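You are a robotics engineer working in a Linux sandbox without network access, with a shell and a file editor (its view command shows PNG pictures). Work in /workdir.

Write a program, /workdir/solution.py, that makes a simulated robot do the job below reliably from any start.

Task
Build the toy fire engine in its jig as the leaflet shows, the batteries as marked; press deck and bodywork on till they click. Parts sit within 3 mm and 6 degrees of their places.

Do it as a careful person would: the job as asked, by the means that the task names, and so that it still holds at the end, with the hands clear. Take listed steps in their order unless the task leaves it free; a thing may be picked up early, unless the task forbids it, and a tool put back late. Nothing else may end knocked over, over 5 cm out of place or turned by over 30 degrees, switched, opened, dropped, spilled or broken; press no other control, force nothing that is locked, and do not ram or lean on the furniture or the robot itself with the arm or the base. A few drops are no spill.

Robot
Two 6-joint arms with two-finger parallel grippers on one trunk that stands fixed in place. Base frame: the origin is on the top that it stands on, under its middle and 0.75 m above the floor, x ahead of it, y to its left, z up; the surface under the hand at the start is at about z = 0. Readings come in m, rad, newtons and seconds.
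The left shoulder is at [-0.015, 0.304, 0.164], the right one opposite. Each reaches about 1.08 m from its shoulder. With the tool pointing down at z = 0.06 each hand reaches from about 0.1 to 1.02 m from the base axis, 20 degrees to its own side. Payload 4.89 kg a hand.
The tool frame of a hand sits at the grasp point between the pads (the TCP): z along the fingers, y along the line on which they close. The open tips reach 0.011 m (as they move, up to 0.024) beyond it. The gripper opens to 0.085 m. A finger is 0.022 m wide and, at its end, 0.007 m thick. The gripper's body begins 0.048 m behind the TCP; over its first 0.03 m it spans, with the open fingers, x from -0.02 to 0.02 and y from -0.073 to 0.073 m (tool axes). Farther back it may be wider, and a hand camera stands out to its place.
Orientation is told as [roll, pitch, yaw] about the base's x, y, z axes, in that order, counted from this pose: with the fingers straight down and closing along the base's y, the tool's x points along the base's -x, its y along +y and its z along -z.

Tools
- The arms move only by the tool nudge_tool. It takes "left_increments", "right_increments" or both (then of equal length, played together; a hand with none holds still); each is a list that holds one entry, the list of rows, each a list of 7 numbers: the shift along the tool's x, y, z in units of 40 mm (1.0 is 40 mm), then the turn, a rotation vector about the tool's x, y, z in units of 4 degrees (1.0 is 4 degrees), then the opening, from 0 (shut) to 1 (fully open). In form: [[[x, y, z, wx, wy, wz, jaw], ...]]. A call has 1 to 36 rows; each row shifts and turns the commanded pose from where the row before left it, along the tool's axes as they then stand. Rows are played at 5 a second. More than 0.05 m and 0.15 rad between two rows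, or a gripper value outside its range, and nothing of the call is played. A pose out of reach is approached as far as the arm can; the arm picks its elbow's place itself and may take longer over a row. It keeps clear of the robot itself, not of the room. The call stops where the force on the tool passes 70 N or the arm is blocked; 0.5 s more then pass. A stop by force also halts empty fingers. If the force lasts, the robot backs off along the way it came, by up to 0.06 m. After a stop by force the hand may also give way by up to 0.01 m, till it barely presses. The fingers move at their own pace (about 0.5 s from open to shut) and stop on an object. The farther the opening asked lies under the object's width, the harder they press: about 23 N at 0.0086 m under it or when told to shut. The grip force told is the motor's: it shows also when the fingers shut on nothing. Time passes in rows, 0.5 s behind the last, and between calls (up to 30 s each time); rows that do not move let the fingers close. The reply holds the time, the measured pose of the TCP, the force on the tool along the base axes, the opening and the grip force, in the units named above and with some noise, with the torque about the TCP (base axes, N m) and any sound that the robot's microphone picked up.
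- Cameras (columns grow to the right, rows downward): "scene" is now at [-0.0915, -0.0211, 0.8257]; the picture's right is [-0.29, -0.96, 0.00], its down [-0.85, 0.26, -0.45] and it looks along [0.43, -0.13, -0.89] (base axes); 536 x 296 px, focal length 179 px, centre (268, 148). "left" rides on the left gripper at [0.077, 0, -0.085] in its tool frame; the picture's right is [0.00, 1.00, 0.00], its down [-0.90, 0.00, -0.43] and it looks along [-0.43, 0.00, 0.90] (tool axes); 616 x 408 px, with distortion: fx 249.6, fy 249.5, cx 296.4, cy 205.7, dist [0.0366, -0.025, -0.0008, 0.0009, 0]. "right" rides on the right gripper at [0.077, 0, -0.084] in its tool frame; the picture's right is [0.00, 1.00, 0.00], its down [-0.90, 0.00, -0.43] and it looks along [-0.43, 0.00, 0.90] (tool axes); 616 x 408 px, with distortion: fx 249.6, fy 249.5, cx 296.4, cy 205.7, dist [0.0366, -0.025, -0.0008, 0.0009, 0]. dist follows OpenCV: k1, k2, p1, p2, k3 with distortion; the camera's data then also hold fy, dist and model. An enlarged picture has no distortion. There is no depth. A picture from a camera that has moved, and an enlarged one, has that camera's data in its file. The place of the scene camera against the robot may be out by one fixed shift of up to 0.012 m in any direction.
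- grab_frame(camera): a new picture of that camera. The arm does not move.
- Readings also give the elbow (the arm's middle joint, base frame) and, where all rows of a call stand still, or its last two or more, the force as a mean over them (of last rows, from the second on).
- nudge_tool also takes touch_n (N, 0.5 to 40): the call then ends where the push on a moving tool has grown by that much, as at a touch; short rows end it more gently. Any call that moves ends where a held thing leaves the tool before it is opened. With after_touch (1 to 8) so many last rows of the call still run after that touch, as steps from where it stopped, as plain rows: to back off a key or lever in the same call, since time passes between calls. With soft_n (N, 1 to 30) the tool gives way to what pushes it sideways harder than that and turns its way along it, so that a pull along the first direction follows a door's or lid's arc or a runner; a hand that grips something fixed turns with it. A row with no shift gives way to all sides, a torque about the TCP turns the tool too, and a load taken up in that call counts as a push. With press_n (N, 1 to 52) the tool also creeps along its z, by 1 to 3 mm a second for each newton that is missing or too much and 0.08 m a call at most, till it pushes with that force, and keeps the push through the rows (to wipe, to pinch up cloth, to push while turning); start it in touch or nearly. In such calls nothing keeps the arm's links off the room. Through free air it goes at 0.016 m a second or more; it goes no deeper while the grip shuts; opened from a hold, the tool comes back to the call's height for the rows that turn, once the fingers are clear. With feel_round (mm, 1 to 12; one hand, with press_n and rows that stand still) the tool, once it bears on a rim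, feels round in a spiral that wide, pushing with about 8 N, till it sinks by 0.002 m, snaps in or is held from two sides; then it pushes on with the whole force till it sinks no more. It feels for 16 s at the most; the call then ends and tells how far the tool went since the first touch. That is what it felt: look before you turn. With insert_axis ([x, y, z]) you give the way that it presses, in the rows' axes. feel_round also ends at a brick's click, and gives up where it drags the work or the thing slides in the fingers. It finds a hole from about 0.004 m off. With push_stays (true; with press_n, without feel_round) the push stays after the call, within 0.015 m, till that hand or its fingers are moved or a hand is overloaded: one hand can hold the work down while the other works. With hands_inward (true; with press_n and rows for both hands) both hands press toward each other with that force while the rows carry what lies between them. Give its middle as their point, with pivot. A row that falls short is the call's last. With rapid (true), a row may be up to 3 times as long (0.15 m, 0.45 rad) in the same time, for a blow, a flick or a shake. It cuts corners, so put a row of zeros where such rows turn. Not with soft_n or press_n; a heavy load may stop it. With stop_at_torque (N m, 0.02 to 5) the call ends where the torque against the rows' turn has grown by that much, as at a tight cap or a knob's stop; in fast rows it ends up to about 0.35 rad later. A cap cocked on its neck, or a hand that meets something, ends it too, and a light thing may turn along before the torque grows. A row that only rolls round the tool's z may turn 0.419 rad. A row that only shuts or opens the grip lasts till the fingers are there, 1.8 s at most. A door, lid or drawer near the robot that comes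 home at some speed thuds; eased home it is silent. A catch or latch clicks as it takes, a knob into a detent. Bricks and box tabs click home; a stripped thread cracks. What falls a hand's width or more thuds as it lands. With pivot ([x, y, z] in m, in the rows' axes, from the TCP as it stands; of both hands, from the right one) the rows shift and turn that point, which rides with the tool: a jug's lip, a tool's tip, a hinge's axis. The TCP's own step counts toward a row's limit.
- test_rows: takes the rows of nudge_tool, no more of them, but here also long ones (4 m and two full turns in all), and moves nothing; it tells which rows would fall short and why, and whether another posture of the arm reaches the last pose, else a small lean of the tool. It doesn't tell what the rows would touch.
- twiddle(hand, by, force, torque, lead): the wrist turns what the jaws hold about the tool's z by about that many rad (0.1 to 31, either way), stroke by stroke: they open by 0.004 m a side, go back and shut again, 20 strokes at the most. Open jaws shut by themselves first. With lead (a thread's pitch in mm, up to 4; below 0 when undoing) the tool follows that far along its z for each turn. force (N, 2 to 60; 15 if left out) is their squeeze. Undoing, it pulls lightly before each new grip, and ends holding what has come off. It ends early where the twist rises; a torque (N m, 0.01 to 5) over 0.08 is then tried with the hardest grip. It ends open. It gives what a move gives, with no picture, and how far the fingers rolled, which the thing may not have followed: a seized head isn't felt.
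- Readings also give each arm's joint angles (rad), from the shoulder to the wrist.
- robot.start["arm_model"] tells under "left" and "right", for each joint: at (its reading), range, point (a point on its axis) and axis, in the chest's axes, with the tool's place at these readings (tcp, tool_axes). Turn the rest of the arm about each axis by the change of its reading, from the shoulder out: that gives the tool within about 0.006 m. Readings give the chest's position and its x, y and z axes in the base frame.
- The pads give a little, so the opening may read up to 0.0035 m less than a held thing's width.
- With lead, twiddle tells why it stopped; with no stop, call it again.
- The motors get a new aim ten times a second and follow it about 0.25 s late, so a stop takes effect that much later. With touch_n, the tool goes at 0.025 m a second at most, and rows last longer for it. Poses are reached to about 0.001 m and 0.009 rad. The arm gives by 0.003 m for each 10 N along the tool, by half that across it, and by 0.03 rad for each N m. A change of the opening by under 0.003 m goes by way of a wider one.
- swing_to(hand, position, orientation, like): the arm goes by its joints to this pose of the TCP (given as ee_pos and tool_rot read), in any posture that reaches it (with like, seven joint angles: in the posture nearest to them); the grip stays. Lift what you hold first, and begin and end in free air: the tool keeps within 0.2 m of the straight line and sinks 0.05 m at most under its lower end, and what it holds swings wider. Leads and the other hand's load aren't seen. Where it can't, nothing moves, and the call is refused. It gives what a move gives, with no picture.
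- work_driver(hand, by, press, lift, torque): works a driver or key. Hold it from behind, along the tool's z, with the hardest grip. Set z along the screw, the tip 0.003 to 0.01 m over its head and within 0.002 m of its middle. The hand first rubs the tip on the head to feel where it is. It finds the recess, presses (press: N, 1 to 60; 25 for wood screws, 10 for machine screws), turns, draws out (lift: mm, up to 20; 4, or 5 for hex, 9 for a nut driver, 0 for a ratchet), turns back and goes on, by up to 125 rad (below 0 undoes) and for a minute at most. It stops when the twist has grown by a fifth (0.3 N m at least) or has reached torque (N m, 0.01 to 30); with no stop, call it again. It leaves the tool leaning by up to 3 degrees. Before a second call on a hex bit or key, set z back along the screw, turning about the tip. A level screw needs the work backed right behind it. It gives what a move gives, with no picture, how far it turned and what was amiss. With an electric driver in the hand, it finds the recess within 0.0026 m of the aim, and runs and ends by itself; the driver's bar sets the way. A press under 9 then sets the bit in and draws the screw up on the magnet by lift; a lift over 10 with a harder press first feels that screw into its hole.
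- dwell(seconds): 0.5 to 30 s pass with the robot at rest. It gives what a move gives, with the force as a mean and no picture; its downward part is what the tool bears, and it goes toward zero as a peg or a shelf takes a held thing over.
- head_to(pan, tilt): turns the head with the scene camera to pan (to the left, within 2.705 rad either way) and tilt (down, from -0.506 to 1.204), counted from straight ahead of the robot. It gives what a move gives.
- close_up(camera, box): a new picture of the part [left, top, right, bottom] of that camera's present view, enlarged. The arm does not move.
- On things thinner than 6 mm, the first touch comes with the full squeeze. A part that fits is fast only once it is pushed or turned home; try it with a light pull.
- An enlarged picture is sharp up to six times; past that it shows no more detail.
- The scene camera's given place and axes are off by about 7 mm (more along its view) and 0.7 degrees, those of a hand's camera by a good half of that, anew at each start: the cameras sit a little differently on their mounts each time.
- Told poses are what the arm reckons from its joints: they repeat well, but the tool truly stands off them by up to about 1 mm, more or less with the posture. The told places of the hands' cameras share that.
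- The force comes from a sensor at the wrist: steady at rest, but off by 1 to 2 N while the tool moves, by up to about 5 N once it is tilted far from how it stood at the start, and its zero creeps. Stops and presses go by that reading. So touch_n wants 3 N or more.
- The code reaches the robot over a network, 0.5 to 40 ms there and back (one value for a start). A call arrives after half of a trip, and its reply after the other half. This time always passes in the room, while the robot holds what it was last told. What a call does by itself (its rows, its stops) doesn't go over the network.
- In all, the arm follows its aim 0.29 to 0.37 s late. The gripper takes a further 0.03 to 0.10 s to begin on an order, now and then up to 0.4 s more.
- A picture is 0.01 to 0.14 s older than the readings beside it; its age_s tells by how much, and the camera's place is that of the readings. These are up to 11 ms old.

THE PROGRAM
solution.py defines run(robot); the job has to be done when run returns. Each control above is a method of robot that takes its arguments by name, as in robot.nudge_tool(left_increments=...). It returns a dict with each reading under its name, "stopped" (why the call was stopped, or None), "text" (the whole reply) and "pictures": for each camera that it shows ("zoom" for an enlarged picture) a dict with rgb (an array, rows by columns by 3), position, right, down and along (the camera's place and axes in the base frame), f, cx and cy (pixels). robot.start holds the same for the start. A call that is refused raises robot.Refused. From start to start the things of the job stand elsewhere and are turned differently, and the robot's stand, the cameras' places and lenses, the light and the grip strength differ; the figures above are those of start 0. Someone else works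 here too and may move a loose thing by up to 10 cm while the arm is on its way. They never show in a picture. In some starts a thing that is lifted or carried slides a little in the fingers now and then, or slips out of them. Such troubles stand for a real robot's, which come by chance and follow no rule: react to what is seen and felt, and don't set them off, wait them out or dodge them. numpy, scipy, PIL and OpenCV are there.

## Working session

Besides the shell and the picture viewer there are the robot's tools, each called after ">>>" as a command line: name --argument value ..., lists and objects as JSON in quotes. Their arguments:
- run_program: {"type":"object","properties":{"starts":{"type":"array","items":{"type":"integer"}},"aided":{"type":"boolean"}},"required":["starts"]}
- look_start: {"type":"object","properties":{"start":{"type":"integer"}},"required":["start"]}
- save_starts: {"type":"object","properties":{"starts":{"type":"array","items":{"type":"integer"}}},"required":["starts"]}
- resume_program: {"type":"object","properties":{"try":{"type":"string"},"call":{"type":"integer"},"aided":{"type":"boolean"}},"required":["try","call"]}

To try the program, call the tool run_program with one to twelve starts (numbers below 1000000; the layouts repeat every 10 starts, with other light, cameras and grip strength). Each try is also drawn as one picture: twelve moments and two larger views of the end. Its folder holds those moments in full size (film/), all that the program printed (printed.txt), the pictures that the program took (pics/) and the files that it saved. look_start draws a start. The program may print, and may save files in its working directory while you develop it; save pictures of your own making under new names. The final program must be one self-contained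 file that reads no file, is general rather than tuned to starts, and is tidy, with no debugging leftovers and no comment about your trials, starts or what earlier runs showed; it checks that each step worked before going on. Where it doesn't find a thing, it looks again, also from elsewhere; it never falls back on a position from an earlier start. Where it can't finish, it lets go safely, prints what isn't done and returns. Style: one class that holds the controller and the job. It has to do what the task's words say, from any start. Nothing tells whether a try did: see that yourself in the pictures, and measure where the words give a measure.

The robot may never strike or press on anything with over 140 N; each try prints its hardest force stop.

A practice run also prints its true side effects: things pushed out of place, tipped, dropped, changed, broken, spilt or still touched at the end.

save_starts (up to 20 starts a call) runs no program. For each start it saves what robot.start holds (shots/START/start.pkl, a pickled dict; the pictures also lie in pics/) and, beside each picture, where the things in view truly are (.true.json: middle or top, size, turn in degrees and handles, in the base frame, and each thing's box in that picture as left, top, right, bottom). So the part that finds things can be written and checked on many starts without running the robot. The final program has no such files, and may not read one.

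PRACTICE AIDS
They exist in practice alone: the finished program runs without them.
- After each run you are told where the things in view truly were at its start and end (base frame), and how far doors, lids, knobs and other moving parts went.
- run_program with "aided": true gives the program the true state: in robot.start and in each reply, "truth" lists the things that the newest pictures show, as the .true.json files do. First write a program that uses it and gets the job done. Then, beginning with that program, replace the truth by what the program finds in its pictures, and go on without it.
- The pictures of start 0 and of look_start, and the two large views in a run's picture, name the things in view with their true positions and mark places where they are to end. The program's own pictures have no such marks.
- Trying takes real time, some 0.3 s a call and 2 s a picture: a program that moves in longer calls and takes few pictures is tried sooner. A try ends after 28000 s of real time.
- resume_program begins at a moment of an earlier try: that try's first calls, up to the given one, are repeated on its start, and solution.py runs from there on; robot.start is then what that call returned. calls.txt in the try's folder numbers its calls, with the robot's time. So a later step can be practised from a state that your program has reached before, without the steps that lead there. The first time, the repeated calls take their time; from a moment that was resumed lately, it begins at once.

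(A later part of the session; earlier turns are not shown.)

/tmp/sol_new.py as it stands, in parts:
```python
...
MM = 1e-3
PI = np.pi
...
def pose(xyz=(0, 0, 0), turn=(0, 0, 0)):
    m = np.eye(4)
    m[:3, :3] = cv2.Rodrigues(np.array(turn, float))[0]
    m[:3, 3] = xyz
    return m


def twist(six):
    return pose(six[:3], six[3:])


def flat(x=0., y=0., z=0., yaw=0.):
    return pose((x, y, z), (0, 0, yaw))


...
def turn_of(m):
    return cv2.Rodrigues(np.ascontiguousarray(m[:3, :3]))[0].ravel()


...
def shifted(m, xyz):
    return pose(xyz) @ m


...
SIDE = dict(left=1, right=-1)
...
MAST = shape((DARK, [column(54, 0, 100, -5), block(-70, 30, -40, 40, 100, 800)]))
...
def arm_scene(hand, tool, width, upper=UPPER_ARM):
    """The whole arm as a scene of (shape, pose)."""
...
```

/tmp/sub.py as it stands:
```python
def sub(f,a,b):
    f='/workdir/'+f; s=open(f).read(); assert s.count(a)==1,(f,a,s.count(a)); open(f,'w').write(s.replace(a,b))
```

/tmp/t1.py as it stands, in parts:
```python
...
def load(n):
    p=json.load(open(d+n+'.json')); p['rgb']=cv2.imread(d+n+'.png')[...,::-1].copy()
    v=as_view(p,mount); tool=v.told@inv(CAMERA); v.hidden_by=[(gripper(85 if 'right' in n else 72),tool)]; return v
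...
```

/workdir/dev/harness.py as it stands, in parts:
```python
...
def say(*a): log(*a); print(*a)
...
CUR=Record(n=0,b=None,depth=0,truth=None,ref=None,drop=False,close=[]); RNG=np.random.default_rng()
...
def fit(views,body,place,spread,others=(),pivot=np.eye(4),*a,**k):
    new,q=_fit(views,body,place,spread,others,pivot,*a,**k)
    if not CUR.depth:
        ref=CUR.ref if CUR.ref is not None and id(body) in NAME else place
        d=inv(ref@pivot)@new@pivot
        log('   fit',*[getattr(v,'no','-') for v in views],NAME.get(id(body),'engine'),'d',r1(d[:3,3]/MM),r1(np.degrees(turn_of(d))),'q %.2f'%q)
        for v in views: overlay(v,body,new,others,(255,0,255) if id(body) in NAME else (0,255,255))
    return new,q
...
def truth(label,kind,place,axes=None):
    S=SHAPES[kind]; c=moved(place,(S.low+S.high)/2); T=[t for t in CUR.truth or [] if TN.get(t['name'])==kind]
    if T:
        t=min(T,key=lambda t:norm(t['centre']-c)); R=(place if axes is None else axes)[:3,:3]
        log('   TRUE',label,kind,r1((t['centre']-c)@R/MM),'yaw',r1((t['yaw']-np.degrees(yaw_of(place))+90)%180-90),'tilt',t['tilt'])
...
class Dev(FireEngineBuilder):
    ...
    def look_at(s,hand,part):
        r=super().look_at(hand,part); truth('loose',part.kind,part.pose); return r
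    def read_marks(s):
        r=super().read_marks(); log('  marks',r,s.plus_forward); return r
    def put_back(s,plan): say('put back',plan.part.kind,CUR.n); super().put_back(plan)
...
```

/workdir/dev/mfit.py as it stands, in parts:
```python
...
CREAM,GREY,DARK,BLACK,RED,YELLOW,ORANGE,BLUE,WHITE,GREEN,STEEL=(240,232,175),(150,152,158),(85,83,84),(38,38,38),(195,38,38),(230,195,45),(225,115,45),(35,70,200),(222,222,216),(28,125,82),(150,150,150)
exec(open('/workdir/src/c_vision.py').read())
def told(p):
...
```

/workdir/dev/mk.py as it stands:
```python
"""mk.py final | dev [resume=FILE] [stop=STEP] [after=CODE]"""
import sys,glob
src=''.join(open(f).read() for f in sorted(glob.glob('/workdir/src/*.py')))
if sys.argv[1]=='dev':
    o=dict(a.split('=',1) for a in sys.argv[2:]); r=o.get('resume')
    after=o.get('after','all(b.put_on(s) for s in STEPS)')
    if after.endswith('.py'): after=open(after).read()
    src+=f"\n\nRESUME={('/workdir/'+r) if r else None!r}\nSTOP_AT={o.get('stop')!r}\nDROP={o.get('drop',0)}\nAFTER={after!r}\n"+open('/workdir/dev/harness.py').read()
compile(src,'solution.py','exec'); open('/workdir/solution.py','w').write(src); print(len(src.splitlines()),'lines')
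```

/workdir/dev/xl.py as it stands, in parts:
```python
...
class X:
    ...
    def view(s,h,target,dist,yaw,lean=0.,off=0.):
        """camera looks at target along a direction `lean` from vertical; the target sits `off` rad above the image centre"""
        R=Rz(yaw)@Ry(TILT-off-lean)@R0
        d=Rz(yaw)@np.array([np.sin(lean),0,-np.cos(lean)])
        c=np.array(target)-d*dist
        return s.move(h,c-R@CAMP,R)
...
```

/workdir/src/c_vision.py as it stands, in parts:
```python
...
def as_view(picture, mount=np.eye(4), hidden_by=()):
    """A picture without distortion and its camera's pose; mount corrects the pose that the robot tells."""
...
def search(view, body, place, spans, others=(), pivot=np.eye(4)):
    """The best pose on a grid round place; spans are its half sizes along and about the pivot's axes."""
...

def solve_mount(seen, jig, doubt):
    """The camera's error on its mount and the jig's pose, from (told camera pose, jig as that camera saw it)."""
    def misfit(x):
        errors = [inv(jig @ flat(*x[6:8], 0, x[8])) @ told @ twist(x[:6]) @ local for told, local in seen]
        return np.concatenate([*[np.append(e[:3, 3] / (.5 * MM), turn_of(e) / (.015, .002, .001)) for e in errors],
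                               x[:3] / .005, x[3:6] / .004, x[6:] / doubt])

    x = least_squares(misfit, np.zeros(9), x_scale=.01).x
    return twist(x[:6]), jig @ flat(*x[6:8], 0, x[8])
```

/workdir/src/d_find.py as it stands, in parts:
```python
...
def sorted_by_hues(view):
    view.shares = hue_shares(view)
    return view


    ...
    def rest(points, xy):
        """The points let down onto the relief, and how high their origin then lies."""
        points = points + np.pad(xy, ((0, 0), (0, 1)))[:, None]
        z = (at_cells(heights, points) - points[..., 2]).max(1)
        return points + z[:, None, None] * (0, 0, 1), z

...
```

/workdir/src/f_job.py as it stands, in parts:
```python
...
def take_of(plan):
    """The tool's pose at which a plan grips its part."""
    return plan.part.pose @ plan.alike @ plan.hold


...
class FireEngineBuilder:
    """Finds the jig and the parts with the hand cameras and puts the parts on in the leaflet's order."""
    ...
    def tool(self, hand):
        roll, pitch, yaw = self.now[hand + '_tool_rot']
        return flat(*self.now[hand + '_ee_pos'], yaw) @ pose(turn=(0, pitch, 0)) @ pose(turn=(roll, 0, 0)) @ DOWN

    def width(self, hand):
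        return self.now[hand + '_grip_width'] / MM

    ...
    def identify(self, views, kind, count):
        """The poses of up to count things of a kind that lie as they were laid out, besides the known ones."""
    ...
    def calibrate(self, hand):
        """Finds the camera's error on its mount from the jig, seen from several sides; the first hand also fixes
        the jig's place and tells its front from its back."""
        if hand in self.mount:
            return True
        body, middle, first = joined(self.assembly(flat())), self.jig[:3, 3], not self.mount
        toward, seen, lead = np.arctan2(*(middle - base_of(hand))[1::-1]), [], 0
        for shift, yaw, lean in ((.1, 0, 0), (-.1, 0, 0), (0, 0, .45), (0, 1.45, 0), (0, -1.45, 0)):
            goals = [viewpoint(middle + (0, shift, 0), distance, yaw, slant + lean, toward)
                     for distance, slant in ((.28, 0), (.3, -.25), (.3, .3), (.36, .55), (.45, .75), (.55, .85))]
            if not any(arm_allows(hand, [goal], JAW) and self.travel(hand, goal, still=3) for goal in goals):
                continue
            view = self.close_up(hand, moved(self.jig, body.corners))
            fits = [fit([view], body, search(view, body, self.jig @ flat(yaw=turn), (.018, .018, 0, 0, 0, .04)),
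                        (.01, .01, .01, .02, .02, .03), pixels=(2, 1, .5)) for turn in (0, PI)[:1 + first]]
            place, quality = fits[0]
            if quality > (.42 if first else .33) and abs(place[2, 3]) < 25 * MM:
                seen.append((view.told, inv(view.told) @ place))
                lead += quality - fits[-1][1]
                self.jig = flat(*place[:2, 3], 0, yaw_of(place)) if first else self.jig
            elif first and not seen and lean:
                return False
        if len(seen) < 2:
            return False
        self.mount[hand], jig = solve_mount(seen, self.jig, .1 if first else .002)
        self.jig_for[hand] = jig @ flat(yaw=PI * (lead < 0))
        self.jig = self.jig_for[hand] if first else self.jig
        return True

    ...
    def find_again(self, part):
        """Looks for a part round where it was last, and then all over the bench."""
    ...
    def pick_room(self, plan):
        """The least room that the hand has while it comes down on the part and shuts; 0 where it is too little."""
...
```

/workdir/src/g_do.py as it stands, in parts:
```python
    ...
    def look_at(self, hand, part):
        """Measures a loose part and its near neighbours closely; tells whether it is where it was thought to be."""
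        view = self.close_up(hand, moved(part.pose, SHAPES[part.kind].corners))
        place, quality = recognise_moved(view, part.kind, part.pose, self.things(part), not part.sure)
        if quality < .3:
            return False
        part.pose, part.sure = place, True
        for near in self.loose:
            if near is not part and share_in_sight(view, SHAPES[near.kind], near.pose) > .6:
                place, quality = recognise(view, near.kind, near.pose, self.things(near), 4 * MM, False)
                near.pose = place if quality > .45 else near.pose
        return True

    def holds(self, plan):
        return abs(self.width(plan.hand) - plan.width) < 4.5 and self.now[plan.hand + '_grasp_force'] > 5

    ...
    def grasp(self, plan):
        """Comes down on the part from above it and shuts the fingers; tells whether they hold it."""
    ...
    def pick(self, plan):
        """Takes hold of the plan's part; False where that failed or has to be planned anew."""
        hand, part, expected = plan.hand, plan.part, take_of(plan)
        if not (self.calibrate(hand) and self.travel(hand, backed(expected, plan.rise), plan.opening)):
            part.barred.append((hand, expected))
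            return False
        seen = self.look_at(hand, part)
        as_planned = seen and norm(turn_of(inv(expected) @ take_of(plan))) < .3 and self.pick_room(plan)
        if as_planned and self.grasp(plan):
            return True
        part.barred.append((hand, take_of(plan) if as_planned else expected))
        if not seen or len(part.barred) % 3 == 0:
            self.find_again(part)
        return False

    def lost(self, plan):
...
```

```bash
cd /workdir; export OMP_NUM_THREADS=1 OPENBLAS_NUM_THREADS=1; ls /tmp/sub.py; cat > /tmp/e1.py <<'E'
from sub import sub
sub('src/c_vision.py','''def solve_mount(seen, jig, doubt):''','''def sighted(view, body, place):
    """Like fit, for a camera that is not yet calibrated: it may sit well off along its line of sight."""
    starts = [search(view, body, shifted(place, far * view.camera[:3, 2]), (.018, .018, 0, 0, 0, .04))
              for far in (0, .012, -.012)]
    return max((fit([view], body, start, (.01, .01, .01, .02, .02, .03), pixels=(2, 1, .5)) for start in starts),
               key=lambda entry: entry[1])


def solve_mount(seen, jig, doubt):''')
sub('src/f_job.py','''            fits = [fit([view], body, search(view, body, self.jig @ flat(yaw=turn), (.018, .018, 0, 0, 0, .04)),
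                        (.01, .01, .01, .02, .02, .03), pixels=(2, 1, .5)) for turn in (0, PI)[:1 + first]]
            place, quality = fits[0]
            if quality > (.42 if first else .33) and abs(place[2, 3]) < 25 * MM:
                seen.append((view.told, inv(view.told) @ place))
''','''            fits = [sighted(view, body, self.jig @ flat(yaw=turn)) for turn in (0, PI)[:1 + first]]
            place, quality = fits[0]
            if quality > (.42 if first else .33) and abs(place[2, 3]) < 30 * MM:
                seen.append(Record(quality=quality, told=view.told, jig=inv(view.told) @ place))
''')
sub('src/f_job.py','''        if len(seen) < 2:
            return False
        self.mount[hand], jig''','''        seen = [one for one in seen if one.quality > .7 * max(rest.quality for rest in seen)]
        if len(seen) < 2:
            return False
        self.mount[hand], jig''')
sub('src/c_vision.py','''from (told camera pose, jig as that camera saw it)."""
    def misfit(x):
        errors = [inv(jig @ flat(*x[6:8], 0, x[8])) @ told @ twist(x[:6]) @ local for told, local in seen]
''','''from its told poses and the jig as it saw it there."""
    def misfit(x):
        errors = [inv(jig @ flat(*x[6:8], 0, x[8])) @ one.told @ twist(x[:6]) @ one.jig for one in seen]
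''')
sub('src/g_do.py','''        """Measures a loose part and its near neighbours closely; tells whether it is where it was thought to be."""
''','''        """Measures a loose part and its near neighbours closely; gives one of them that has gone, or None."""
''')
sub('src/g_do.py','''        if quality < .3:
            return False
        part.pose, part.sure = place, True
''','''        if quality < .3:
            return part
        part.pose, part.sure = place, True
''')
sub('src/g_do.py','''                near.pose = place if quality > .45 else near.pose
        return True
''','''                near.pose = place if quality > .45 else near.pose
                if quality < .25 and not near.sure:
                    return near
        return None
''')
sub('src/g_do.py','''        seen = self.look_at(hand, part)
        as_planned = seen and norm(turn_of(inv(expected) @ take_of(plan))) < .3 and self.pick_room(plan)
        if as_planned and self.grasp(plan):
            return True
        part.barred.append((hand, take_of(plan) if as_planned else expected))
        if not seen or len(part.barred) % 3 == 0:
            self.find_again(part)
        return False
''','''        gone = self.look_at(hand, part)
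        as_planned = not gone and norm(turn_of(inv(expected) @ take_of(plan))) < .3 and self.pick_room(plan)
        if as_planned and self.grasp(plan):
            return True
        if gone is None or gone is part:
            part.barred.append((hand, take_of(plan) if as_planned else expected))
        if gone or len(part.barred) % 3 == 0:
            self.find_again(gone or part)
        return False
''')
sub('dev/harness.py','''r=super().look_at(hand,part); truth('loose',part.kind,part.pose); return r''','''r=super().look_at(hand,part); truth('loose',part.kind,part.pose)
        if r is not None: say('gone',r.kind,'' if r is part else 'NEIGHBOUR',CUR.n)
        return r''')
E
PYTHONPATH=/tmp python /tmp/e1.py; awk 'length>120' src/*.py; cat > dev/jigfind.py <<'E'
import sys,glob,pickle
src=''.join(open(f).read() for f in sorted(glob.glob('/workdir/src/*.py'))); exec(src)
rng=np.random.default_rng(1)
for d in sys.argv[1:]:
    pics=[pickle.load(open(f,'rb')) for f in sorted(glob.glob(d+'/pic_*.pkl'))[:60]]
    p=pics[0]; hand=p['hand']; later=[q for q in pics if q['hand']==hand and q['mount'] is not None]
    if not later: print(d,'no mount'); continue
    ref,jig=later[0]['mount'],later[0]['jig']
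    class R: start=dict(p['now'],pictures={})
    out=[]
    for z in (-20,-12,0,12,20):
        b=FireEngineBuilder(R); robot=[link for arm in SIDE for link in arm_scene(arm,b.tool(arm),b.width(arm))]+[(MAST,flat())]
        v=sorted_by_hues(as_view(p['pic'],ref@inv(pose(np.array([*rng.normal(0,3,2),z])*MM)),robot))
        f=b.identify([v],'jig',2)
        out.append((z,[np.round((q-jig)[:2,3]/MM).tolist() for q in f]))
    print(d[-3:],out,flush=True)
E
(timeout 560 python dev/jigfind.py runs/041_start21[0-4] > /tmp/c1.txt 2>&1 &  timeout 560 python dev/jigfind.py runs/041_start21[5-9] > /tmp/c2.txt 2>&1; wait); cat /tmp/c1.txt /tmp/c2.txt
```

```text
/tmp/sub.py
210 [(-20, [[-2.0, 5.0]]), (-12, [[5.0, 2.0]]), (0, [[-2.0, -3.0]]), (12, [[-2.0, -2.0]]), (20, [])]
211 [(-20, [[-0.0, -8.0]]), (-12, [[2.0, -2.0]]), (0, [[-1.0, 1.0]]), (12, [[1.0, 4.0]]), (20, [[1.0, -3.0]])]
212 [(-20, [[1.0, 5.0]]), (-12, [[-3.0, -1.0]]), (0, [[5.0, 8.0]]), (12, [[0.0, -11.0]]), (20, [[-2.0, -6.0]])]
213 [(-20, [[2.0, -11.0]]), (-12, [[-7.0, -1.0]]), (0, [[-4.0, 0.0]]), (12, [[3.0, 8.0]]), (20, [[-2.0, 22.0]])]
214 [(-20, []), (-12, [[4.0, -4.0]]), (0, [[-0.0, 0.0]]), (12, [[1.0, 4.0]]), (20, [])]
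215 [(-20, [[-3.0, -10.0]]), (-12, [[4.0, -5.0], [3.0, 147.0]]), (0, [[-3.0, 1.0], [-3.0, 147.0]]), (12, [[-3.0, 12.0], [284.0, 50.0]]), (20, [[-3.0, 14.0], [288.0, 47.0]])]
216 [(-20, [[-2.0, -7.0]]), (-12, [[0.0, 6.0]]), (0, [[-3.0, 2.0]]), (12, [[-1.0, 4.0]]), (20, [[-1.0, -3.0]])]
217 [(-20, [[2.0, 0.0]]), (-12, [[-1.0, -4.0]]), (0, [[6.0, 7.0]]), (12, [[2.0, -1.0]]), (20, [[-0.0, -2.0]])]
218 [(-20, [[7.0, -2.0]]), (-12, [[-4.0, -4.0]]), (0, [[-2.0, -2.0]]), (12, [[3.0, -1.0]]), (20, [])]
219 [(-20, [[3.0, 9.0]]), (-12, [[4.0, 11.0]]), (0, [[-0.0, 0.0]]), (12, [[1.0, -12.0]]), (20, [[-3.0, -7.0]])]
```

```bash
cd /workdir; cp -r src src_bak12; python dev/mk.py dev
```

```text
2114 lines
```

>>> run_program --starts '[224,215,230,231,232,233,234,235,236,237,238,239]' --aided true

```text
start 224: the program ran to its end; ended at 850 s after 553 calls; force stops 0; side effects: none; picture: runs/046_start224/film.png
truly, at the start (base frame, m): chassis middle [0.179, 0.112, 0.015], turned 78.0 degrees; wheel axle middle [0.259, 0.176, 0.022], turned -12.0 degrees; wheel axle middle [0.453, 0.227, 0.022], turned -55.0 degrees; wheel axle middle [0.374, -0.092, 0.022], turned 177.0 degrees; drive gearbox middle [0.16, -0.119, 0.011], turned 85.0 degrees; penlight battery middle [0.46, -0.107, 0.012], turned -6.0 degrees; penlight battery middle [0.455, -0.153, 0.012], turned -6.0 degrees; bench seat middle [0.468, -0.616, 0.017], turned 167.0 degrees; hose reel middle [0.21, -0.262, 0.01], turned -176.0 degrees; hose reel middle [0.46, 0.018, 0.01], turned 165.0 degrees; deck middle [0.354, -0.63, 0.018], turned -84.0 degrees; cab middle [0.413, -0.356, 0.029], turned 37.0 degrees; light bar middle [0.384, -0.273, 0.008], turned -99.0 degrees; turntable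 middle [0.446, -0.713, 0.012], turned -110.0 degrees; ladder middle [0.488, -0.383, 0.006], turned -90.0 degrees; wheel rest middle [0.365, 0.055, 0.005], turned -90.0 degrees
truly, at the end (base frame, m): chassis middle [0.276, -0.28, 0.037], turned -90.0 degrees; wheel axle middle [0.276, -0.238, 0.034], turned -90.0 degrees; wheel axle middle [0.277, -0.165, 0.034], turned -90.0 degrees; wheel axle middle [0.275, -0.38, 0.034], turned 90.0 degrees; drive gearbox middle [0.276, -0.308, 0.037], turned -90.0 degrees; penlight battery middle [0.29, -0.202, 0.033], turned -90.0 degrees; penlight battery middle [0.262, -0.203, 0.033], turned 90.0 degrees; bench seat middle [0.276, -0.368, 0.076], turned -90.0 degrees; hose reel middle [0.261, -0.168, 0.062], turned -176.0 degrees; hose reel middle [0.29, -0.169, 0.062], turned 135.0 degrees; deck middle [0.276, -0.283, 0.049], turned -90.0 degrees; cab middle [0.275, -0.379, 0.081], turned -90.0 degrees; light bar middle [0.275, -0.392, 0.112], turned -90.0 degrees; tank body middle [0.276, -0.273, 0.081], turned -90.0 degrees; turntable middle [0.276, -0.223, 0.108], turned -91.0 degrees; ladder middle [0.275, -0.291, 0.116], turned -91.0 degrees
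slid rear axle 69 [0.7, 0.7, -5.2] [0.1, 0.0, -0.0]
slid middle axle 90 [0.5, -0.1, -5.1] [0.3, -0.0, 0.0]
pick failed battery 150
found battery 170 (509.5,-134.1,0.0 y-42.8) up [0.0, -0.0, 1.0] err [-0.0, 0.0, -0.0] yaw -42.0 tilt 153
carry failed battery 179 ng left the tool; the commanded pose is 
found gearbox 222 (161.8,-122.0,0.0 y83.5) up [0.0, -0.0, 1.0] err [-1.0, 0.0, 0.0] yaw 84.0 tilt 0
carry failed gearbox 231 ng left the tool; the commanded pose is 
pick failed deck 263
gone deck  266
found deck 275 (266.5,-615.5,0.0 y-87.6) up [-0.0, -0.0, 1.0] err [-1.0, 1.0, 0.0] yaw -88.0 tilt 0
pick failed deck 284
found deck 304 (254.9,-613.5,0.0 y-70.8) up [-0.0, -0.0, 1.0] err [0.0, 0.0, 0.0] yaw -71.0 tilt 0
carry failed deck 313 ng left the tool; the commanded pose is 
slid deck 324 [-0.3, -0.4, -3.0] [0.0, 2.2, 0.0]
slid left reel 347 [0.2, 0.3, -3.0] [-0.0, 0.1, 0.0]
pressed ladder True 1 -> 0 551
The fire engine is built.
calls 553 t 850.2 wall 1269

start 215: the program ran to its end; ended at 657 s after 437 calls; force stops 0; side effects: none; picture: runs/046_start215/film.png
truly, at the start (base frame, m): chassis middle [0.21, 0.343, 0.015], turned 70.0 degrees; wheel axle middle [0.343, 0.608, 0.024], turned -149.0 degrees; wheel axle middle [0.461, 0.58, 0.022], turned -89.0 degrees; wheel axle middle [0.404, 0.414, 0.024], turned 6.0 degrees; drive gearbox middle [0.349, 0.257, 0.011], turned 109.0 degrees; penlight battery middle [0.433, 0.258, 0.012], turned -5.0 degrees; penlight battery middle [0.429, 0.211, 0.012], turned -5.0 degrees; bench seat middle [0.381, 0.087, 0.017], turned 38.0 degrees; hose reel middle [0.434, 0.013, 0.01], turned -74.0 degrees; hose reel middle [0.202, -0.033, 0.01], turned -51.0 degrees; deck middle [0.129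, -0.143, 0.018], turned -93.0 degrees; cab middle [0.293, -0.369, 0.029], turned -83.0 degrees; light bar middle [0.188, 0.176, 0.008], turned 83.0 degrees; tank body middle [0.289, -0.166, 0.029], turned -118.0 degrees; turntable middle [0.51, -0.176, 0.012], turned 180.0 degrees; ladder middle [0.41, -0.136, 0.006], turned -72.0 degrees
truly, at the end (base frame, m): chassis middle [0.276, 0.12, 0.037], turned -90.0 degrees; wheel axle middle [0.277, 0.162, 0.034], turned 90.0 degrees; wheel axle middle [0.277, 0.02, 0.034], turned 90.0 degrees; wheel axle middle [0.277, 0.234, 0.034], turned 90.0 degrees; drive gearbox middle [0.276, 0.09, 0.037], turned -90.0 degrees; penlight battery middle [0.29, 0.197, 0.033], turned -90.0 degrees; penlight battery middle [0.261, 0.197, 0.033], turned 90.0 degrees; bench seat middle [0.276, 0.032, 0.076], turned -90.0 degrees; hose reel middle [0.291, 0.231, 0.062], turned -44.0 degrees; hose reel middle [0.261, 0.231, 0.062], turned -51.0 degrees; deck middle [0.276, 0.117, 0.049], turned -90.0 degrees; cab middle [0.276, 0.021, 0.081], turned -90.0 degrees; light bar middle [0.276, 0.008, 0.112], turned 90.0 degrees; tank body middle [0.276, 0.127, 0.081], turned -90.0 degrees; turntable middle [0.276, 0.177, 0.108], turned -90.0 degrees; ladder middle [0.276, 0.109, 0.116], turned -90.0 degrees
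slid middle axle 107 [-1.0, 0.4, 0.0] [0.0, 0.1, 0.0]
slid left battery 153 [-0.9, 0.2, -0.0] [0.0, 0.2, -0.0]
pick failed battery 167
slid tank 324 [1.3, 0.4, 0.0] [0.0, 0.0, -0.0]
pressed ladder True 1 -> 0 435
The fire engine is built.
calls 437 t 656.6 wall 1053

start 230: the program ran to its end; ended at 696 s after 462 calls; force stops 0; side effects: none; picture: runs/046_start230/film.png
truly, at the start (base frame, m): chassis middle [0.155, 0.008, 0.015], turned 69.0 degrees; wheel axle middle [0.243, 0.228, 0.022], turned -3.0 degrees; wheel axle middle [0.35, 0.201, 0.022], turned -94.0 degrees; wheel axle middle [0.387, -0.299, 0.022], turned 50.0 degrees; drive gearbox middle [0.09, -0.241, 0.011], turned -31.0 degrees; penlight battery middle [0.447, -0.113, 0.012], turned 1.0 degrees; penlight battery middle [0.449, -0.159, 0.012], turned 1.0 degrees; bench seat middle [0.425, -0.448, 0.017], turned 2.0 degrees; hose reel middle [0.466, -0.288, 0.01], turned -73.0 degrees; hose reel middle [0.283, -0.052, 0.01], turned 94.0 degrees; deck middle [0.154, -0.565, 0.018], turned -4.0 degrees; cab middle [0.395, -0.755, 0.029], turned 7.0 degrees; light bar middle [0.515, -0.542, 0.008], turned -149.0 degrees; tank body middle [0.365, -0.592, 0.029], turned 88.0 degrees; turntable middle [0.456, -0.381, 0.012], turned -90.0 degrees; ladder middle [0.45, -0.59, 0.006], turned -98.0 degrees
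truly, at the end (base frame, m): chassis middle [0.275, -0.281, 0.037], turned -90.0 degrees; wheel axle middle [0.275, -0.38, 0.034], turned -90.0 degrees; wheel axle middle [0.275, -0.239, 0.034], turned -90.0 degrees; wheel axle middle [0.275, -0.167, 0.034], turned 90.0 degrees; penlight battery middle [0.289, -0.203, 0.033], turned -90.0 degrees; penlight battery middle [0.26, -0.203, 0.033], turned 90.0 degrees; bench seat middle [0.275, -0.369, 0.076], turned -90.0 degrees; hose reel middle [0.26, -0.17, 0.062], turned -43.0 degrees; hose reel middle [0.288, -0.17, 0.062], turned 64.0 degrees; deck middle [0.275, -0.284, 0.049], turned -90.0 degrees; cab middle [0.275, -0.38, 0.081], turned -90.0 degrees; light bar middle [0.275, -0.393, 0.112], turned -90.0 degrees; tank body middle [0.275, -0.274, 0.081], turned -90.0 degrees; turntable middle [0.274, -0.224, 0.108], turned -89.0 degrees; ladder middle [0.275, -0.292, 0.116], turned -89.0 degrees; carton of ladders middle [0.65, -0.72, 0.055], turned -92.0 degrees
pick failed battery 161
slid gearbox 224 [0.0, 0.1, -0.0] [0.0, 0.1, 0.0]
pick failed turntable 377
pick failed ladder 432
pressed ladder True 1 -> 0 460
The fire engine is built.
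calls 462 t 696.4 wall 1080

start 231: the program ran to its end; ended at 702 s after 458 calls; force stops 0; side effects: none; picture: runs/046_start231/film.png
truly, at the start (base frame, m): chassis middle [0.243, 0.03, 0.015], turned -92.0 degrees; wheel axle middle [0.407, 0.214, 0.022], turned 132.0 degrees; wheel axle middle [0.065, -0.119, 0.022], turned 117.0 degrees; wheel axle middle [0.164, -0.221, 0.022], turned -177.0 degrees; drive gearbox middle [0.365, -0.238, 0.011], turned -97.0 degrees; penlight battery middle [0.439, -0.085, 0.012], turned 2.0 degrees; penlight battery middle [0.441, -0.131, 0.012], turned 2.0 degrees; bench seat middle [0.164, -0.115, 0.017], turned -45.0 degrees; hose reel middle [0.321, -0.098, 0.01], turned -9.0 degrees; hose reel middle [0.342, -0.382, 0.01], turned 64.0 degrees; deck middle [0.171, -0.688, 0.018], turned -48.0 degrees; cab middle [0.353, -0.702, 0.029], turned 52.0 degrees; tank body middle [0.365, -0.492, 0.029], turned 92.0 degrees; turntable middle [0.404, -0.345, 0.012], turned 131.0 degrees; ladder middle [0.48, -0.621, 0.006], turned -68.0 degrees; battery rest middle [0.44, -0.108, 0.004], turned -88.0 degrees
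truly, at the end (base frame, m): chassis middle [0.275, -0.279, 0.037], turned -90.0 degrees; wheel axle middle [0.275, -0.238, 0.034], turned 90.0 degrees; wheel axle middle [0.275, -0.166, 0.034], turned 90.0 degrees; wheel axle middle [0.276, -0.379, 0.034], turned 90.0 degrees; drive gearbox middle [0.276, -0.309, 0.037], turned -90.0 degrees; penlight battery middle [0.261, -0.203, 0.033], turned 90.0 degrees; penlight battery middle [0.289, -0.202, 0.033], turned -90.0 degrees; bench seat middle [0.275, -0.368, 0.076], turned -90.0 degrees; hose reel middle [0.289, -0.169, 0.062], turned -69.0 degrees; hose reel middle [0.26, -0.169, 0.062], turned 34.0 degrees; deck middle [0.275, -0.282, 0.049], turned -90.0 degrees; cab middle [0.275, -0.378, 0.081], turned -90.0 degrees; light bar middle [0.275, -0.391, 0.112], turned -90.0 degrees; tank body middle [0.275, -0.272, 0.081], turned -90.0 degrees; turntable middle [0.275, -0.222, 0.108], turned -90.0 degrees; ladder middle [0.275, -0.29, 0.116], turned -90.0 degrees
pick failed turntable 360
397 heard: pop, snap | stopped in row 14 (right hand): the force on the tool changed by as muc
pressed lightbar True 1 -> 1 413
pressed turntable True 1 -> 1 421
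pressed cab True 1 -> 0 428
pressed ladder True 1 -> 0 456
The fire engine is built.
calls 458 t 701.6 wall 1051

start 232: the program ran to its end; ended at 644 s after 433 calls; force stops 0; side effects: none; picture: runs/046_start232/film.png
truly, at the start (base frame, m): chassis middle [0.112, -0.178, 0.015], turned 42.0 degrees; wheel axle middle [0.372, -0.437, 0.022], turned -143.0 degrees; wheel axle middle [0.153, -0.598, 0.022], turned 172.0 degrees; wheel axle middle [0.486, -0.217, 0.022], turned -164.0 degrees; drive gearbox middle [0.419, -0.566, 0.011], turned 105.0 degrees; penlight battery middle [0.468, -0.415, 0.012], turned -8.0 degrees; penlight battery middle [0.462, -0.461, 0.012], turned -8.0 degrees; bench seat middle [0.483, -0.734, 0.017], turned 84.0 degrees; hose reel middle [0.454, -0.314, 0.01], turned -12.0 degrees; hose reel middle [0.487, -0.838, 0.01], turned 109.0 degrees; deck middle [0.107, -0.958, 0.018], turned 85.0 degrees; cab middle [0.352, -0.983, 0.029], turned -103.0 degrees; light bar middle [0.489, -0.621, 0.008], turned 113.0 degrees; tank body middle [0.274, -0.823, 0.029], turned -123.0 degrees; turntable middle [0.353, -0.685, 0.012], turned 16.0 degrees; ladder middle [0.414, -0.833, 0.006], turned -97.0 degrees
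truly, at the end (base frame, m): chassis middle [0.275, -0.581, 0.037], turned -90.0 degrees; wheel axle middle [0.275, -0.538, 0.034], turned 90.0 degrees; wheel axle middle [0.275, -0.681, 0.034], turned -90.0 degrees; wheel axle middle [0.275, -0.466, 0.034], turned 90.0 degrees; penlight battery middle [0.289, -0.504, 0.033], turned -90.0 degrees; penlight battery middle [0.261, -0.504, 0.033], turned 90.0 degrees; hose reel middle [0.289, -0.47, 0.062], turned -42.0 degrees; hose reel middle [0.26, -0.47, 0.062], turned 138.0 degrees; deck middle [0.275, -0.584, 0.049], turned -90.0 degrees; cab middle [0.275, -0.68, 0.081], turned -90.0 degrees; light bar middle [0.275, -0.693, 0.112], turned 90.0 degrees; tank body middle [0.275, -0.574, 0.081], turned -90.0 degrees; turntable middle [0.275, -0.524, 0.108], turned -90.0 degrees; ladder middle [0.275, -0.592, 0.116], turned -90.0 degrees; leaflet middle [0.629, -0.58, 0.133], turned -90.0 degrees; battery rest middle [0.465, -0.438, 0.004], turned -98.0 degrees
check failed gearbox 189
pressed gearbox True 0 -> 0 195
pressed gearbox True 0 -> 0 201
slid right reel 257 [0.0, 0.3, -0.0] [0.1, 0.0, 0.0]
slid tank 301 [0.1, -0.2, -7.5] [0.1, -0.0, -0.1]
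slid ladder 392 [-2.1, -0.1, -11.6] [-0.0, 9.6, -0.2]
408 heard: snap, pop | stopped in row 14 (right hand): the force on the tool changed by as muc
pressed ladder True 1 -> 1 409
pressed ladder True 1 -> 1 417
pressed lightbar True 1 -> 1 425
pressed turntable True 1 -> 0 431
The fire engine is built.
calls 433 t 643.9 wall 1072

start 233: the program ran to its end; ended at 697 s after 454 calls; force stops 0; side effects: none; picture: runs/046_start233/film.png
truly, at the start (base frame, m): chassis middle [0.262, 0.386, 0.015], turned -82.0 degrees; wheel axle middle [0.509, 0.48, 0.022], turned 18.0 degrees; wheel axle middle [0.041, 0.25, 0.022], turned -146.0 degrees; wheel axle middle [0.061, 0.125, 0.022], turned 77.0 degrees; drive gearbox middle [0.376, 0.102, 0.011], turned -89.0 degrees; penlight battery middle [0.463, 0.204, 0.012], turned 8.0 degrees; penlight battery middle [0.47, 0.158, 0.012], turned 8.0 degrees; bench seat middle [0.085, 0.026, 0.017], turned -8.0 degrees; hose reel middle [0.555, 0.275, 0.01], turned 172.0 degrees; hose reel middle [0.521, -0.338, 0.01], turned 98.0 degrees; deck middle [0.223, -0.346, 0.018], turned -106.0 degrees; cab middle [0.479, -0.456, 0.029], turned -49.0 degrees; light bar middle [0.29, -0.167, 0.008], turned -95.0 degrees; tank body middle [0.428, -0.225, 0.029], turned -79.0 degrees; turntable middle [0.192, -0.033, 0.012], turned -40.0 degrees; ladder middle [0.42, -0.1, 0.006], turned -169.0 degrees
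truly, at the end (base frame, m): chassis middle [0.275, 0.02, 0.037], turned -90.0 degrees; wheel axle middle [0.274, -0.08, 0.034], turned -90.0 degrees; wheel axle middle [0.276, 0.133, 0.034], turned -90.0 degrees; wheel axle middle [0.276, 0.062, 0.034], turned 89.0 degrees; drive gearbox middle [0.275, -0.009, 0.037], turned -90.0 degrees; penlight battery middle [0.29, 0.096, 0.033], turned -90.0 degrees; penlight battery middle [0.262, 0.096, 0.033], turned 90.0 degrees; bench seat middle [0.275, -0.069, 0.076], turned -90.0 degrees; hose reel middle [0.261, 0.13, 0.062], turned 172.0 degrees; hose reel middle [0.29, 0.13, 0.062], turned 127.0 degrees; deck middle [0.275, 0.017, 0.049], turned -90.0 degrees; cab middle [0.275, -0.079, 0.081], turned -90.0 degrees; light bar middle [0.275, -0.092, 0.112], turned -90.0 degrees; tank body middle [0.275, 0.027, 0.081], turned -90.0 degrees; turntable middle [0.275, 0.077, 0.108], turned -90.0 degrees; ladder middle [0.276, 0.009, 0.116], turned -90.0 degrees
pick failed chassis 55
slid chassis 66 [-0.5, 0.3, 0.0] [0.0, 0.1, 0.0]
slid left battery 156 [0.9, -0.2, 0.0] [-0.0, 0.3, 0.0]
pick failed battery 170
check failed gearbox 227
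pressed gearbox True 0 -> 0 233
pressed gearbox True 0 -> 0 239
slid right reel 295 [0.0, -0.1, 0.0] [0.0, 0.0, 0.0]
pick failed seat 309
pressed ladder True 1 -> 0 452
The fire engine is built.
calls 454 t 696.6 wall 1029

start 234: the program ran to its end; ended at 719 s after 456 calls; force stops 0; side effects: none; picture: runs/046_start234/film.png
truly, at the start (base frame, m): chassis middle [0.178, 0.112, 0.015], turned 78.0 degrees; wheel axle middle [0.259, 0.176, 0.022], turned -12.0 degrees; wheel axle middle [0.453, 0.227, 0.022], turned -55.0 degrees; wheel axle middle [0.374, -0.092, 0.022], turned 177.0 degrees; drive gearbox middle [0.16, -0.119, 0.011], turned 85.0 degrees; penlight battery middle [0.46, -0.107, 0.012], turned -6.0 degrees; penlight battery middle [0.455, -0.153, 0.012], turned -6.0 degrees; bench seat middle [0.468, -0.616, 0.017], turned 167.0 degrees; hose reel middle [0.21, -0.262, 0.01], turned -176.0 degrees; hose reel middle [0.46, 0.018, 0.01], turned 165.0 degrees; deck middle [0.354, -0.63, 0.018], turned -84.0 degrees; cab middle [0.413, -0.356, 0.029], turned 37.0 degrees; light bar middle [0.384, -0.273, 0.008], turned -99.0 degrees; tank body middle [0.087, -0.622, 0.029], turned 111.0 degrees; turntable middle [0.446, -0.713, 0.012], turned -110.0 degrees; ladder middle [0.488, -0.383, 0.006], turned -90.0 degrees
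truly, at the end (base frame, m): chassis middle [0.275, -0.28, 0.037], turned -90.0 degrees; wheel axle middle [0.275, -0.238, 0.034], turned -90.0 degrees; wheel axle middle [0.275, -0.166, 0.034], turned -90.0 degrees; wheel axle middle [0.275, -0.38, 0.034], turned 90.0 degrees; penlight battery middle [0.261, -0.203, 0.033], turned 90.0 degrees; penlight battery middle [0.29, -0.202, 0.033], turned -90.0 degrees; bench seat middle [0.275, -0.369, 0.076], turned -90.0 degrees; hose reel middle [0.26, -0.169, 0.062], turned -176.0 degrees; hose reel middle [0.289, -0.17, 0.062], turned 135.0 degrees; deck middle [0.275, -0.283, 0.049], turned -90.0 degrees; cab middle [0.275, -0.379, 0.081], turned -90.0 degrees; light bar middle [0.275, -0.392, 0.112], turned -90.0 degrees; tank body middle [0.275, -0.273, 0.081], turned -90.0 degrees; turntable middle [0.275, -0.223, 0.108], turned -90.0 degrees; ladder middle [0.274, -0.291, 0.116], turned -90.0 degrees; carton of ladders middle [0.65, -0.72, 0.055], turned -92.0 degrees
gone cab NEIGHBOUR 38
found cab 47 (424.3,-438.6,0.0 y31.6) up [0.0, -0.0, 1.0] err [-0.0, 1.0, -0.0] yaw 32.0 tilt 0
pick failed reel 290
slid tank 347 [0.5, 0.2, -5.8] [-0.0, -0.5, 0.1]
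slid cab 370 [0.0, -0.2, -2.5] [0.2, 0.0, -0.1]
pressed ladder True 1 -> 0 454
The fire engine is built.
calls 456 t 718.9 wall 1101

start 235: the program ran to its end; ended at 683 s after 461 calls; force stops 0; side effects: none; picture: runs/046_start235/film.png
truly, at the start (base frame, m): chassis middle [0.21, 0.343, 0.015], turned 70.0 degrees; wheel axle middle [0.343, 0.608, 0.024], turned -149.0 degrees; wheel axle middle [0.461, 0.58, 0.022], turned -89.0 degrees; wheel axle middle [0.404, 0.414, 0.024], turned 6.0 degrees; drive gearbox middle [0.349, 0.257, 0.011], turned 109.0 degrees; penlight battery middle [0.433, 0.257, 0.012], turned -5.0 degrees; penlight battery middle [0.429, 0.211, 0.012], turned -5.0 degrees; bench seat middle [0.381, 0.087, 0.017], turned 38.0 degrees; hose reel middle [0.434, 0.013, 0.01], turned -74.0 degrees; hose reel middle [0.202, -0.033, 0.01], turned -51.0 degrees; deck middle [0.129, -0.143, 0.018], turned -93.0 degrees; cab middle [0.293, -0.369, 0.029], turned -83.0 degrees; light bar middle [0.188, 0.176, 0.008], turned 83.0 degrees; tank body middle [0.289, -0.166, 0.029], turned -118.0 degrees; turntable middle [0.51, -0.176, 0.012], turned 180.0 degrees; ladder middle [0.41, -0.137, 0.006], turned -72.0 degrees
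truly, at the end (base frame, m): chassis middle [0.274, 0.119, 0.037], turned -90.0 degrees; wheel axle middle [0.274, 0.161, 0.034], turned 90.0 degrees; wheel axle middle [0.274, 0.019, 0.034], turned -90.0 degrees; wheel axle middle [0.275, 0.233, 0.034], turned 90.0 degrees; drive gearbox middle [0.274, 0.09, 0.037], turned -90.0 degrees; penlight battery middle [0.288, 0.196, 0.033], turned -90.0 degrees; penlight battery middle [0.26, 0.197, 0.033], turned 90.0 degrees; hose reel middle [0.289, 0.23, 0.062], turned -44.0 degrees; hose reel middle [0.26, 0.23, 0.062], turned -51.0 degrees; deck middle [0.274, 0.116, 0.049], turned -90.0 degrees; cab middle [0.274, 0.02, 0.081], turned -90.0 degrees; light bar middle [0.274, 0.007, 0.112], turned 90.0 degrees; tank body middle [0.274, 0.126, 0.081], turned -90.0 degrees; turntable middle [0.274, 0.176, 0.108], turned -92.0 degrees; ladder middle [0.273, 0.108, 0.116], turned -91.0 degrees; carton of wheels middle [0.64, 0.54, 0.075], turned -89.0 degrees
slid chassis 70 [0.1, 0.0, -0.0] [-0.0, 0.1, -0.0]
slid chassis 77 [0.2, -0.1, -0.1] [-0.0, 0.2, 0.0]
set_in chassis True 62 18
found axle 151 (414.2,553.5,3.2 y124.5) up [-0.0, 0.06, 1.0] err [1.0, -0.0, -1.0] yaw -61.0 tilt 56
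carry failed axle 160 ng left the tool; the commanded pose is 
slid deck 261 [-1.3, -0.5, -5.3] [0.0, 4.2, 0.2]
slid cab 374 [-0.1, -0.7, -5.8] [-0.1, 0.0, 0.2]
pressed ladder True 1 -> 0 459
The fire engine is built.
calls 461 t 683.1 wall 1047

start 236: the program ran to its end; ended at 707 s after 480 calls; force stops 0; side effects: none; picture: runs/046_start236/film.png
truly, at the start (base frame, m): chassis middle [0.164, -0.119, 0.015], turned 68.0 degrees; wheel axle middle [0.488, 0.113, 0.022], turned 67.0 degrees; wheel axle middle [0.22, 0.107, 0.022], turned 79.0 degrees; wheel axle middle [0.461, -0.002, 0.022], turned 170.0 degrees; drive gearbox middle [0.355, -0.168, 0.011], turned -82.0 degrees; penlight battery middle [0.467, -0.139, 0.012], turned -3.0 degrees; penlight battery middle [0.465, -0.185, 0.012], turned -3.0 degrees; bench seat middle [0.459, -0.37, 0.017], turned -60.0 degrees; hose reel middle [0.4, -0.331, 0.01], turned -103.0 degrees; hose reel middle [0.342, -0.305, 0.01], turned -19.0 degrees; deck middle [0.251, -0.614, 0.018], turned 86.0 degrees; light bar middle [0.48, -0.46, 0.008], turned -131.0 degrees; tank body middle [0.381, -0.585, 0.029], turned 47.0 degrees; turntable middle [0.408, -0.459, 0.012], turned 139.0 degrees; battery rest middle [0.466, -0.162, 0.004], turned -93.0 degrees; wheel rest middle [0.365, 0.055, 0.005], turned -90.0 degrees
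truly, at the end (base frame, m): chassis middle [0.276, -0.279, 0.037], turned -90.0 degrees; wheel axle middle [0.276, -0.166, 0.034], turned 90.0 degrees; wheel axle middle [0.275, -0.238, 0.034], turned 90.0 degrees; wheel axle middle [0.276, -0.379, 0.034], turned 90.0 degrees; drive gearbox middle [0.276, -0.308, 0.037], turned -90.0 degrees; penlight battery middle [0.29, -0.201, 0.033], turned -90.0 degrees; penlight battery middle [0.262, -0.202, 0.033], turned 90.0 degrees; bench seat middle [0.275, -0.368, 0.076], turned -90.0 degrees; hose reel middle [0.29, -0.168, 0.062], turned -74.0 degrees; hose reel middle [0.261, -0.168, 0.062], turned -19.0 degrees; deck middle [0.276, -0.282, 0.049], turned -90.0 degrees; cab middle [0.276, -0.378, 0.081], turned -90.0 degrees; light bar middle [0.276, -0.391, 0.112], turned -90.0 degrees; tank body middle [0.276, -0.272, 0.081], turned -90.0 degrees; turntable middle [0.276, -0.222, 0.108], turned -91.0 degrees; ladder middle [0.275, -0.29, 0.116], turned -90.0 degrees
pick failed gearbox 188
slid gearbox 213 [-0.4, 0.2, -0.0] [-0.0, 0.1, 0.0]
set_in gearbox True 198 47
check failed gearbox 253
pressed gearbox True 0 -> 0 259
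pressed gearbox True 0 -> 0 265
slid deck 277 [-0.7, 0.3, -3.0] [-0.0, 2.4, -0.0]
slid tank 367 [-0.4, 0.2, -3.9] [-0.0, 0.2, 0.0]
slid cab 391 [-0.4, 0.4, -4.9] [-0.1, -0.0, 0.0]
pressed ladder True 1 -> 0 478
The fire engine is built.
calls 480 t 706.7 wall 1125

start 237: the program ran to its end; ended at 855 s after 498 calls; force stops 0; side effects: none; picture: runs/046_start237/film.png
truly, at the start (base frame, m): chassis middle [0.136, -0.215, 0.015], turned -11.0 degrees; wheel axle middle [0.201, -0.012, 0.022], turned 58.0 degrees; wheel axle middle [0.438, -0.011, 0.022], turned -118.0 degrees; wheel axle middle [0.349, -0.255, 0.024], turned -5.0 degrees; drive gearbox middle [0.478, -0.157, 0.011], turned 119.0 degrees; penlight battery middle [0.43, -0.41, 0.012], turned 24.0 degrees; penlight battery middle [0.448, -0.452, 0.012], turned 24.0 degrees; bench seat middle [0.204, -0.525, 0.017], turned -10.0 degrees; hose reel middle [0.518, -0.729, 0.01], turned 25.0 degrees; hose reel middle [0.208, -0.703, 0.01], turned 167.0 degrees; cab middle [0.395, -0.604, 0.029], turned -176.0 degrees; light bar middle [0.414, -0.331, 0.008], turned -78.0 degrees; tank body middle [0.359, -0.746, 0.029], turned -61.0 degrees; turntable middle [0.46, -0.747, 0.012], turned 69.0 degrees; ladder middle [0.277, -0.912, 0.006], turned -22.0 degrees; battery rest middle [0.439, -0.431, 0.004], turned -66.0 degrees
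truly, at the end (base frame, m): chassis middle [0.275, -0.481, 0.037], turned -90.0 degrees; wheel axle middle [0.275, -0.439, 0.034], turned -90.0 degrees; wheel axle middle [0.275, -0.58, 0.034], turned 90.0 degrees; wheel axle middle [0.275, -0.367, 0.034], turned -90.0 degrees; drive gearbox middle [0.276, -0.51, 0.037], turned -90.0 degrees; penlight battery middle [0.289, -0.403, 0.033], turned -90.0 degrees; penlight battery middle [0.261, -0.403, 0.033], turned 90.0 degrees; bench seat middle [0.275, -0.569, 0.076], turned -90.0 degrees; hose reel middle [0.261, -0.37, 0.062], turned 174.0 degrees; hose reel middle [0.29, -0.369, 0.062], turned -132.0 degrees; deck middle [0.275, -0.484, 0.049], turned -90.0 degrees; cab middle [0.275, -0.58, 0.082], turned -90.0 degrees; light bar middle [0.275, -0.593, 0.112], turned -90.0 degrees; tank body middle [0.275, -0.474, 0.081], turned -90.0 degrees; turntable middle [0.275, -0.424, 0.108], turned -90.0 degrees; ladder middle [0.276, -0.492, 0.116], turned -90.0 degrees
pick failed battery 175
slid deck 264 [-0.5, -0.1, -0.0] [0.0, -0.1, 0.0]
pick failed turntable 392
pick failed ladder 447
gone ladder  450
found ladder 459 (286.1,-855.7,0.0 y-23.3) up [0.0, -0.0, 1.0] err [-0.0, 1.0, -0.0] yaw -23.0 tilt 0
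pick failed ladder 468
pressed ladder True 1 -> 0 496
The fire engine is built.
calls 498 t 854.5 wall 1248

start 238: the program ran to its end; ended at 689 s after 437 calls; force stops 0; side effects: none; picture: runs/046_start238/film.png
truly, at the start (base frame, m): chassis middle [0.165, 0.004, 0.015], turned 82.0 degrees; wheel axle middle [0.232, 0.224, 0.022], turned -89.0 degrees; wheel axle middle [0.313, -0.027, 0.024], turned 160.0 degrees; wheel axle middle [0.491, 0.124, 0.022], turned -141.0 degrees; drive gearbox middle [0.368, -0.178, 0.011], turned -76.0 degrees; penlight battery middle [0.47, -0.147, 0.012], turned 12.0 degrees; penlight battery middle [0.48, -0.192, 0.012], turned 12.0 degrees; bench seat middle [0.196, -0.243, 0.017], turned 90.0 degrees; hose reel middle [0.43, -0.33, 0.01], turned -117.0 degrees; hose reel middle [0.404, -0.084, 0.01], turned -11.0 degrees; deck middle [0.147, -0.622, 0.018], turned 134.0 degrees; light bar middle [0.355, -0.293, 0.008], turned -44.0 degrees; tank body middle [0.522, -0.508, 0.029], turned 2.0 degrees; turntable middle [0.381, -0.407, 0.012], turned 173.0 degrees; ladder middle [0.113, -0.272, 0.006], turned 112.0 degrees; leaflet middle [0.624, -0.21, 0.133], turned -91.0 degrees
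truly, at the end (base frame, m): chassis middle [0.275, -0.281, 0.037], turned -90.0 degrees; wheel axle middle [0.275, -0.167, 0.034], turned -89.0 degrees; wheel axle middle [0.276, -0.381, 0.034], turned 90.0 degrees; wheel axle middle [0.275, -0.239, 0.034], turned -90.0 degrees; drive gearbox middle [0.275, -0.309, 0.037], turned -89.0 degrees; penlight battery middle [0.288, -0.203, 0.033], turned -90.0 degrees; penlight battery middle [0.261, -0.203, 0.033], turned 91.0 degrees; bench seat middle [0.276, -0.369, 0.076], turned -90.0 degrees; hose reel middle [0.289, -0.17, 0.062], turned -86.0 degrees; hose reel middle [0.26, -0.17, 0.062], turned -8.0 degrees; deck middle [0.275, -0.284, 0.049], turned -90.0 degrees; cab middle [0.276, -0.38, 0.081], turned -90.0 degrees; light bar middle [0.276, -0.393, 0.112], turned -90.0 degrees; tank body middle [0.275, -0.274, 0.081], turned -90.0 degrees; turntable middle [0.275, -0.224, 0.108], turned -90.0 degrees; ladder middle [0.275, -0.292, 0.116], turned -90.0 degrees
slid chassis 76 [-1.4, 0.4, 0.0] [0.0, 0.0, -0.0]
slid deck 233 [-0.1, -0.0, -0.0] [-0.0, -0.0, -0.0]
slid right reel 278 [0.1, 0.1, -2.7] [0.0, 0.0, -0.0]
slid seat 302 [-0.2, 1.4, -0.0] [-0.0, 0.0, 0.0]
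slid tank 326 [0.3, -0.1, -3.5] [0.0, -0.0, 0.0]
slid ladder 418 [-1.3, -0.2, -7.7] [0.0, 6.6, 0.1]
pressed ladder True 1 -> 0 435
The fire engine is built.
calls 437 t 689.4 wall 1026

start 239: the program ran to its end; ended at 675 s after 453 calls; force stops 0; side effects: none; picture: runs/046_start239/film.png
truly, at the start (base frame, m): chassis middle [0.097, -0.224, 0.015], turned -150.0 degrees; wheel axle middle [0.309, -0.107, 0.022], turned 96.0 degrees; wheel axle middle [0.47, -0.197, 0.022], turned 60.0 degrees; wheel axle middle [0.23, -0.313, 0.022], turned -40.0 degrees; drive gearbox middle [0.386, -0.518, 0.011], turned -101.0 degrees; penlight battery middle [0.472, -0.393, 0.012], turned 3.0 degrees; penlight battery middle [0.475, -0.439, 0.012], turned 3.0 degrees; bench seat middle [0.511, -0.29, 0.017], turned 159.0 degrees; hose reel middle [0.149, -0.598, 0.01], turned -118.0 degrees; hose reel middle [0.345, -0.709, 0.01], turned -9.0 degrees; deck middle [0.255, -0.876, 0.018], turned -89.0 degrees; cab middle [0.447, -0.997, 0.029], turned 155.0 degrees; light bar middle [0.099, -0.734, 0.008], turned -162.0 degrees; tank body middle [0.344, -0.863, 0.029], turned -90.0 degrees; turntable middle [0.479, -0.593, 0.012], turned -69.0 degrees; ladder middle [0.483, -0.866, 0.006], turned -145.0 degrees
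truly, at the end (base frame, m): chassis middle [0.275, -0.581, 0.037], turned -90.0 degrees; wheel axle middle [0.275, -0.539, 0.034], turned -90.0 degrees; wheel axle middle [0.275, -0.467, 0.034], turned -90.0 degrees; wheel axle middle [0.276, -0.68, 0.034], turned -90.0 degrees; drive gearbox middle [0.275, -0.61, 0.037], turned -90.0 degrees; penlight battery middle [0.289, -0.504, 0.033], turned -89.0 degrees; penlight battery middle [0.261, -0.503, 0.033], turned 90.0 degrees; bench seat middle [0.276, -0.669, 0.076], turned -89.0 degrees; hose reel middle [0.26, -0.47, 0.062], turned -58.0 degrees; hose reel middle [0.29, -0.469, 0.062], turned -9.0 degrees; deck middle [0.275, -0.584, 0.049], turned -90.0 degrees; cab middle [0.276, -0.68, 0.081], turned -90.0 degrees; light bar middle [0.276, -0.693, 0.112], turned -89.0 degrees; tank body middle [0.275, -0.574, 0.081], turned -90.0 degrees; turntable middle [0.275, -0.524, 0.108], turned -89.0 degrees; ladder middle [0.275, -0.592, 0.116], turned -90.0 degrees
pick failed battery 161
slid ladder 412 [-0.0, -0.1, 0.0] [0.0, -0.0, -0.0]
428 heard: snap, pop | stopped in row 15 (right hand): the force on the tool changed by as muc
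pressed ladder True 1 -> 1 429
pressed ladder True 1 -> 1 437
pressed lightbar True 1 -> 1 445
pressed turntable True 1 -> 0 451
The fire engine is built.
calls 453 t 674.8 wall 1037
```

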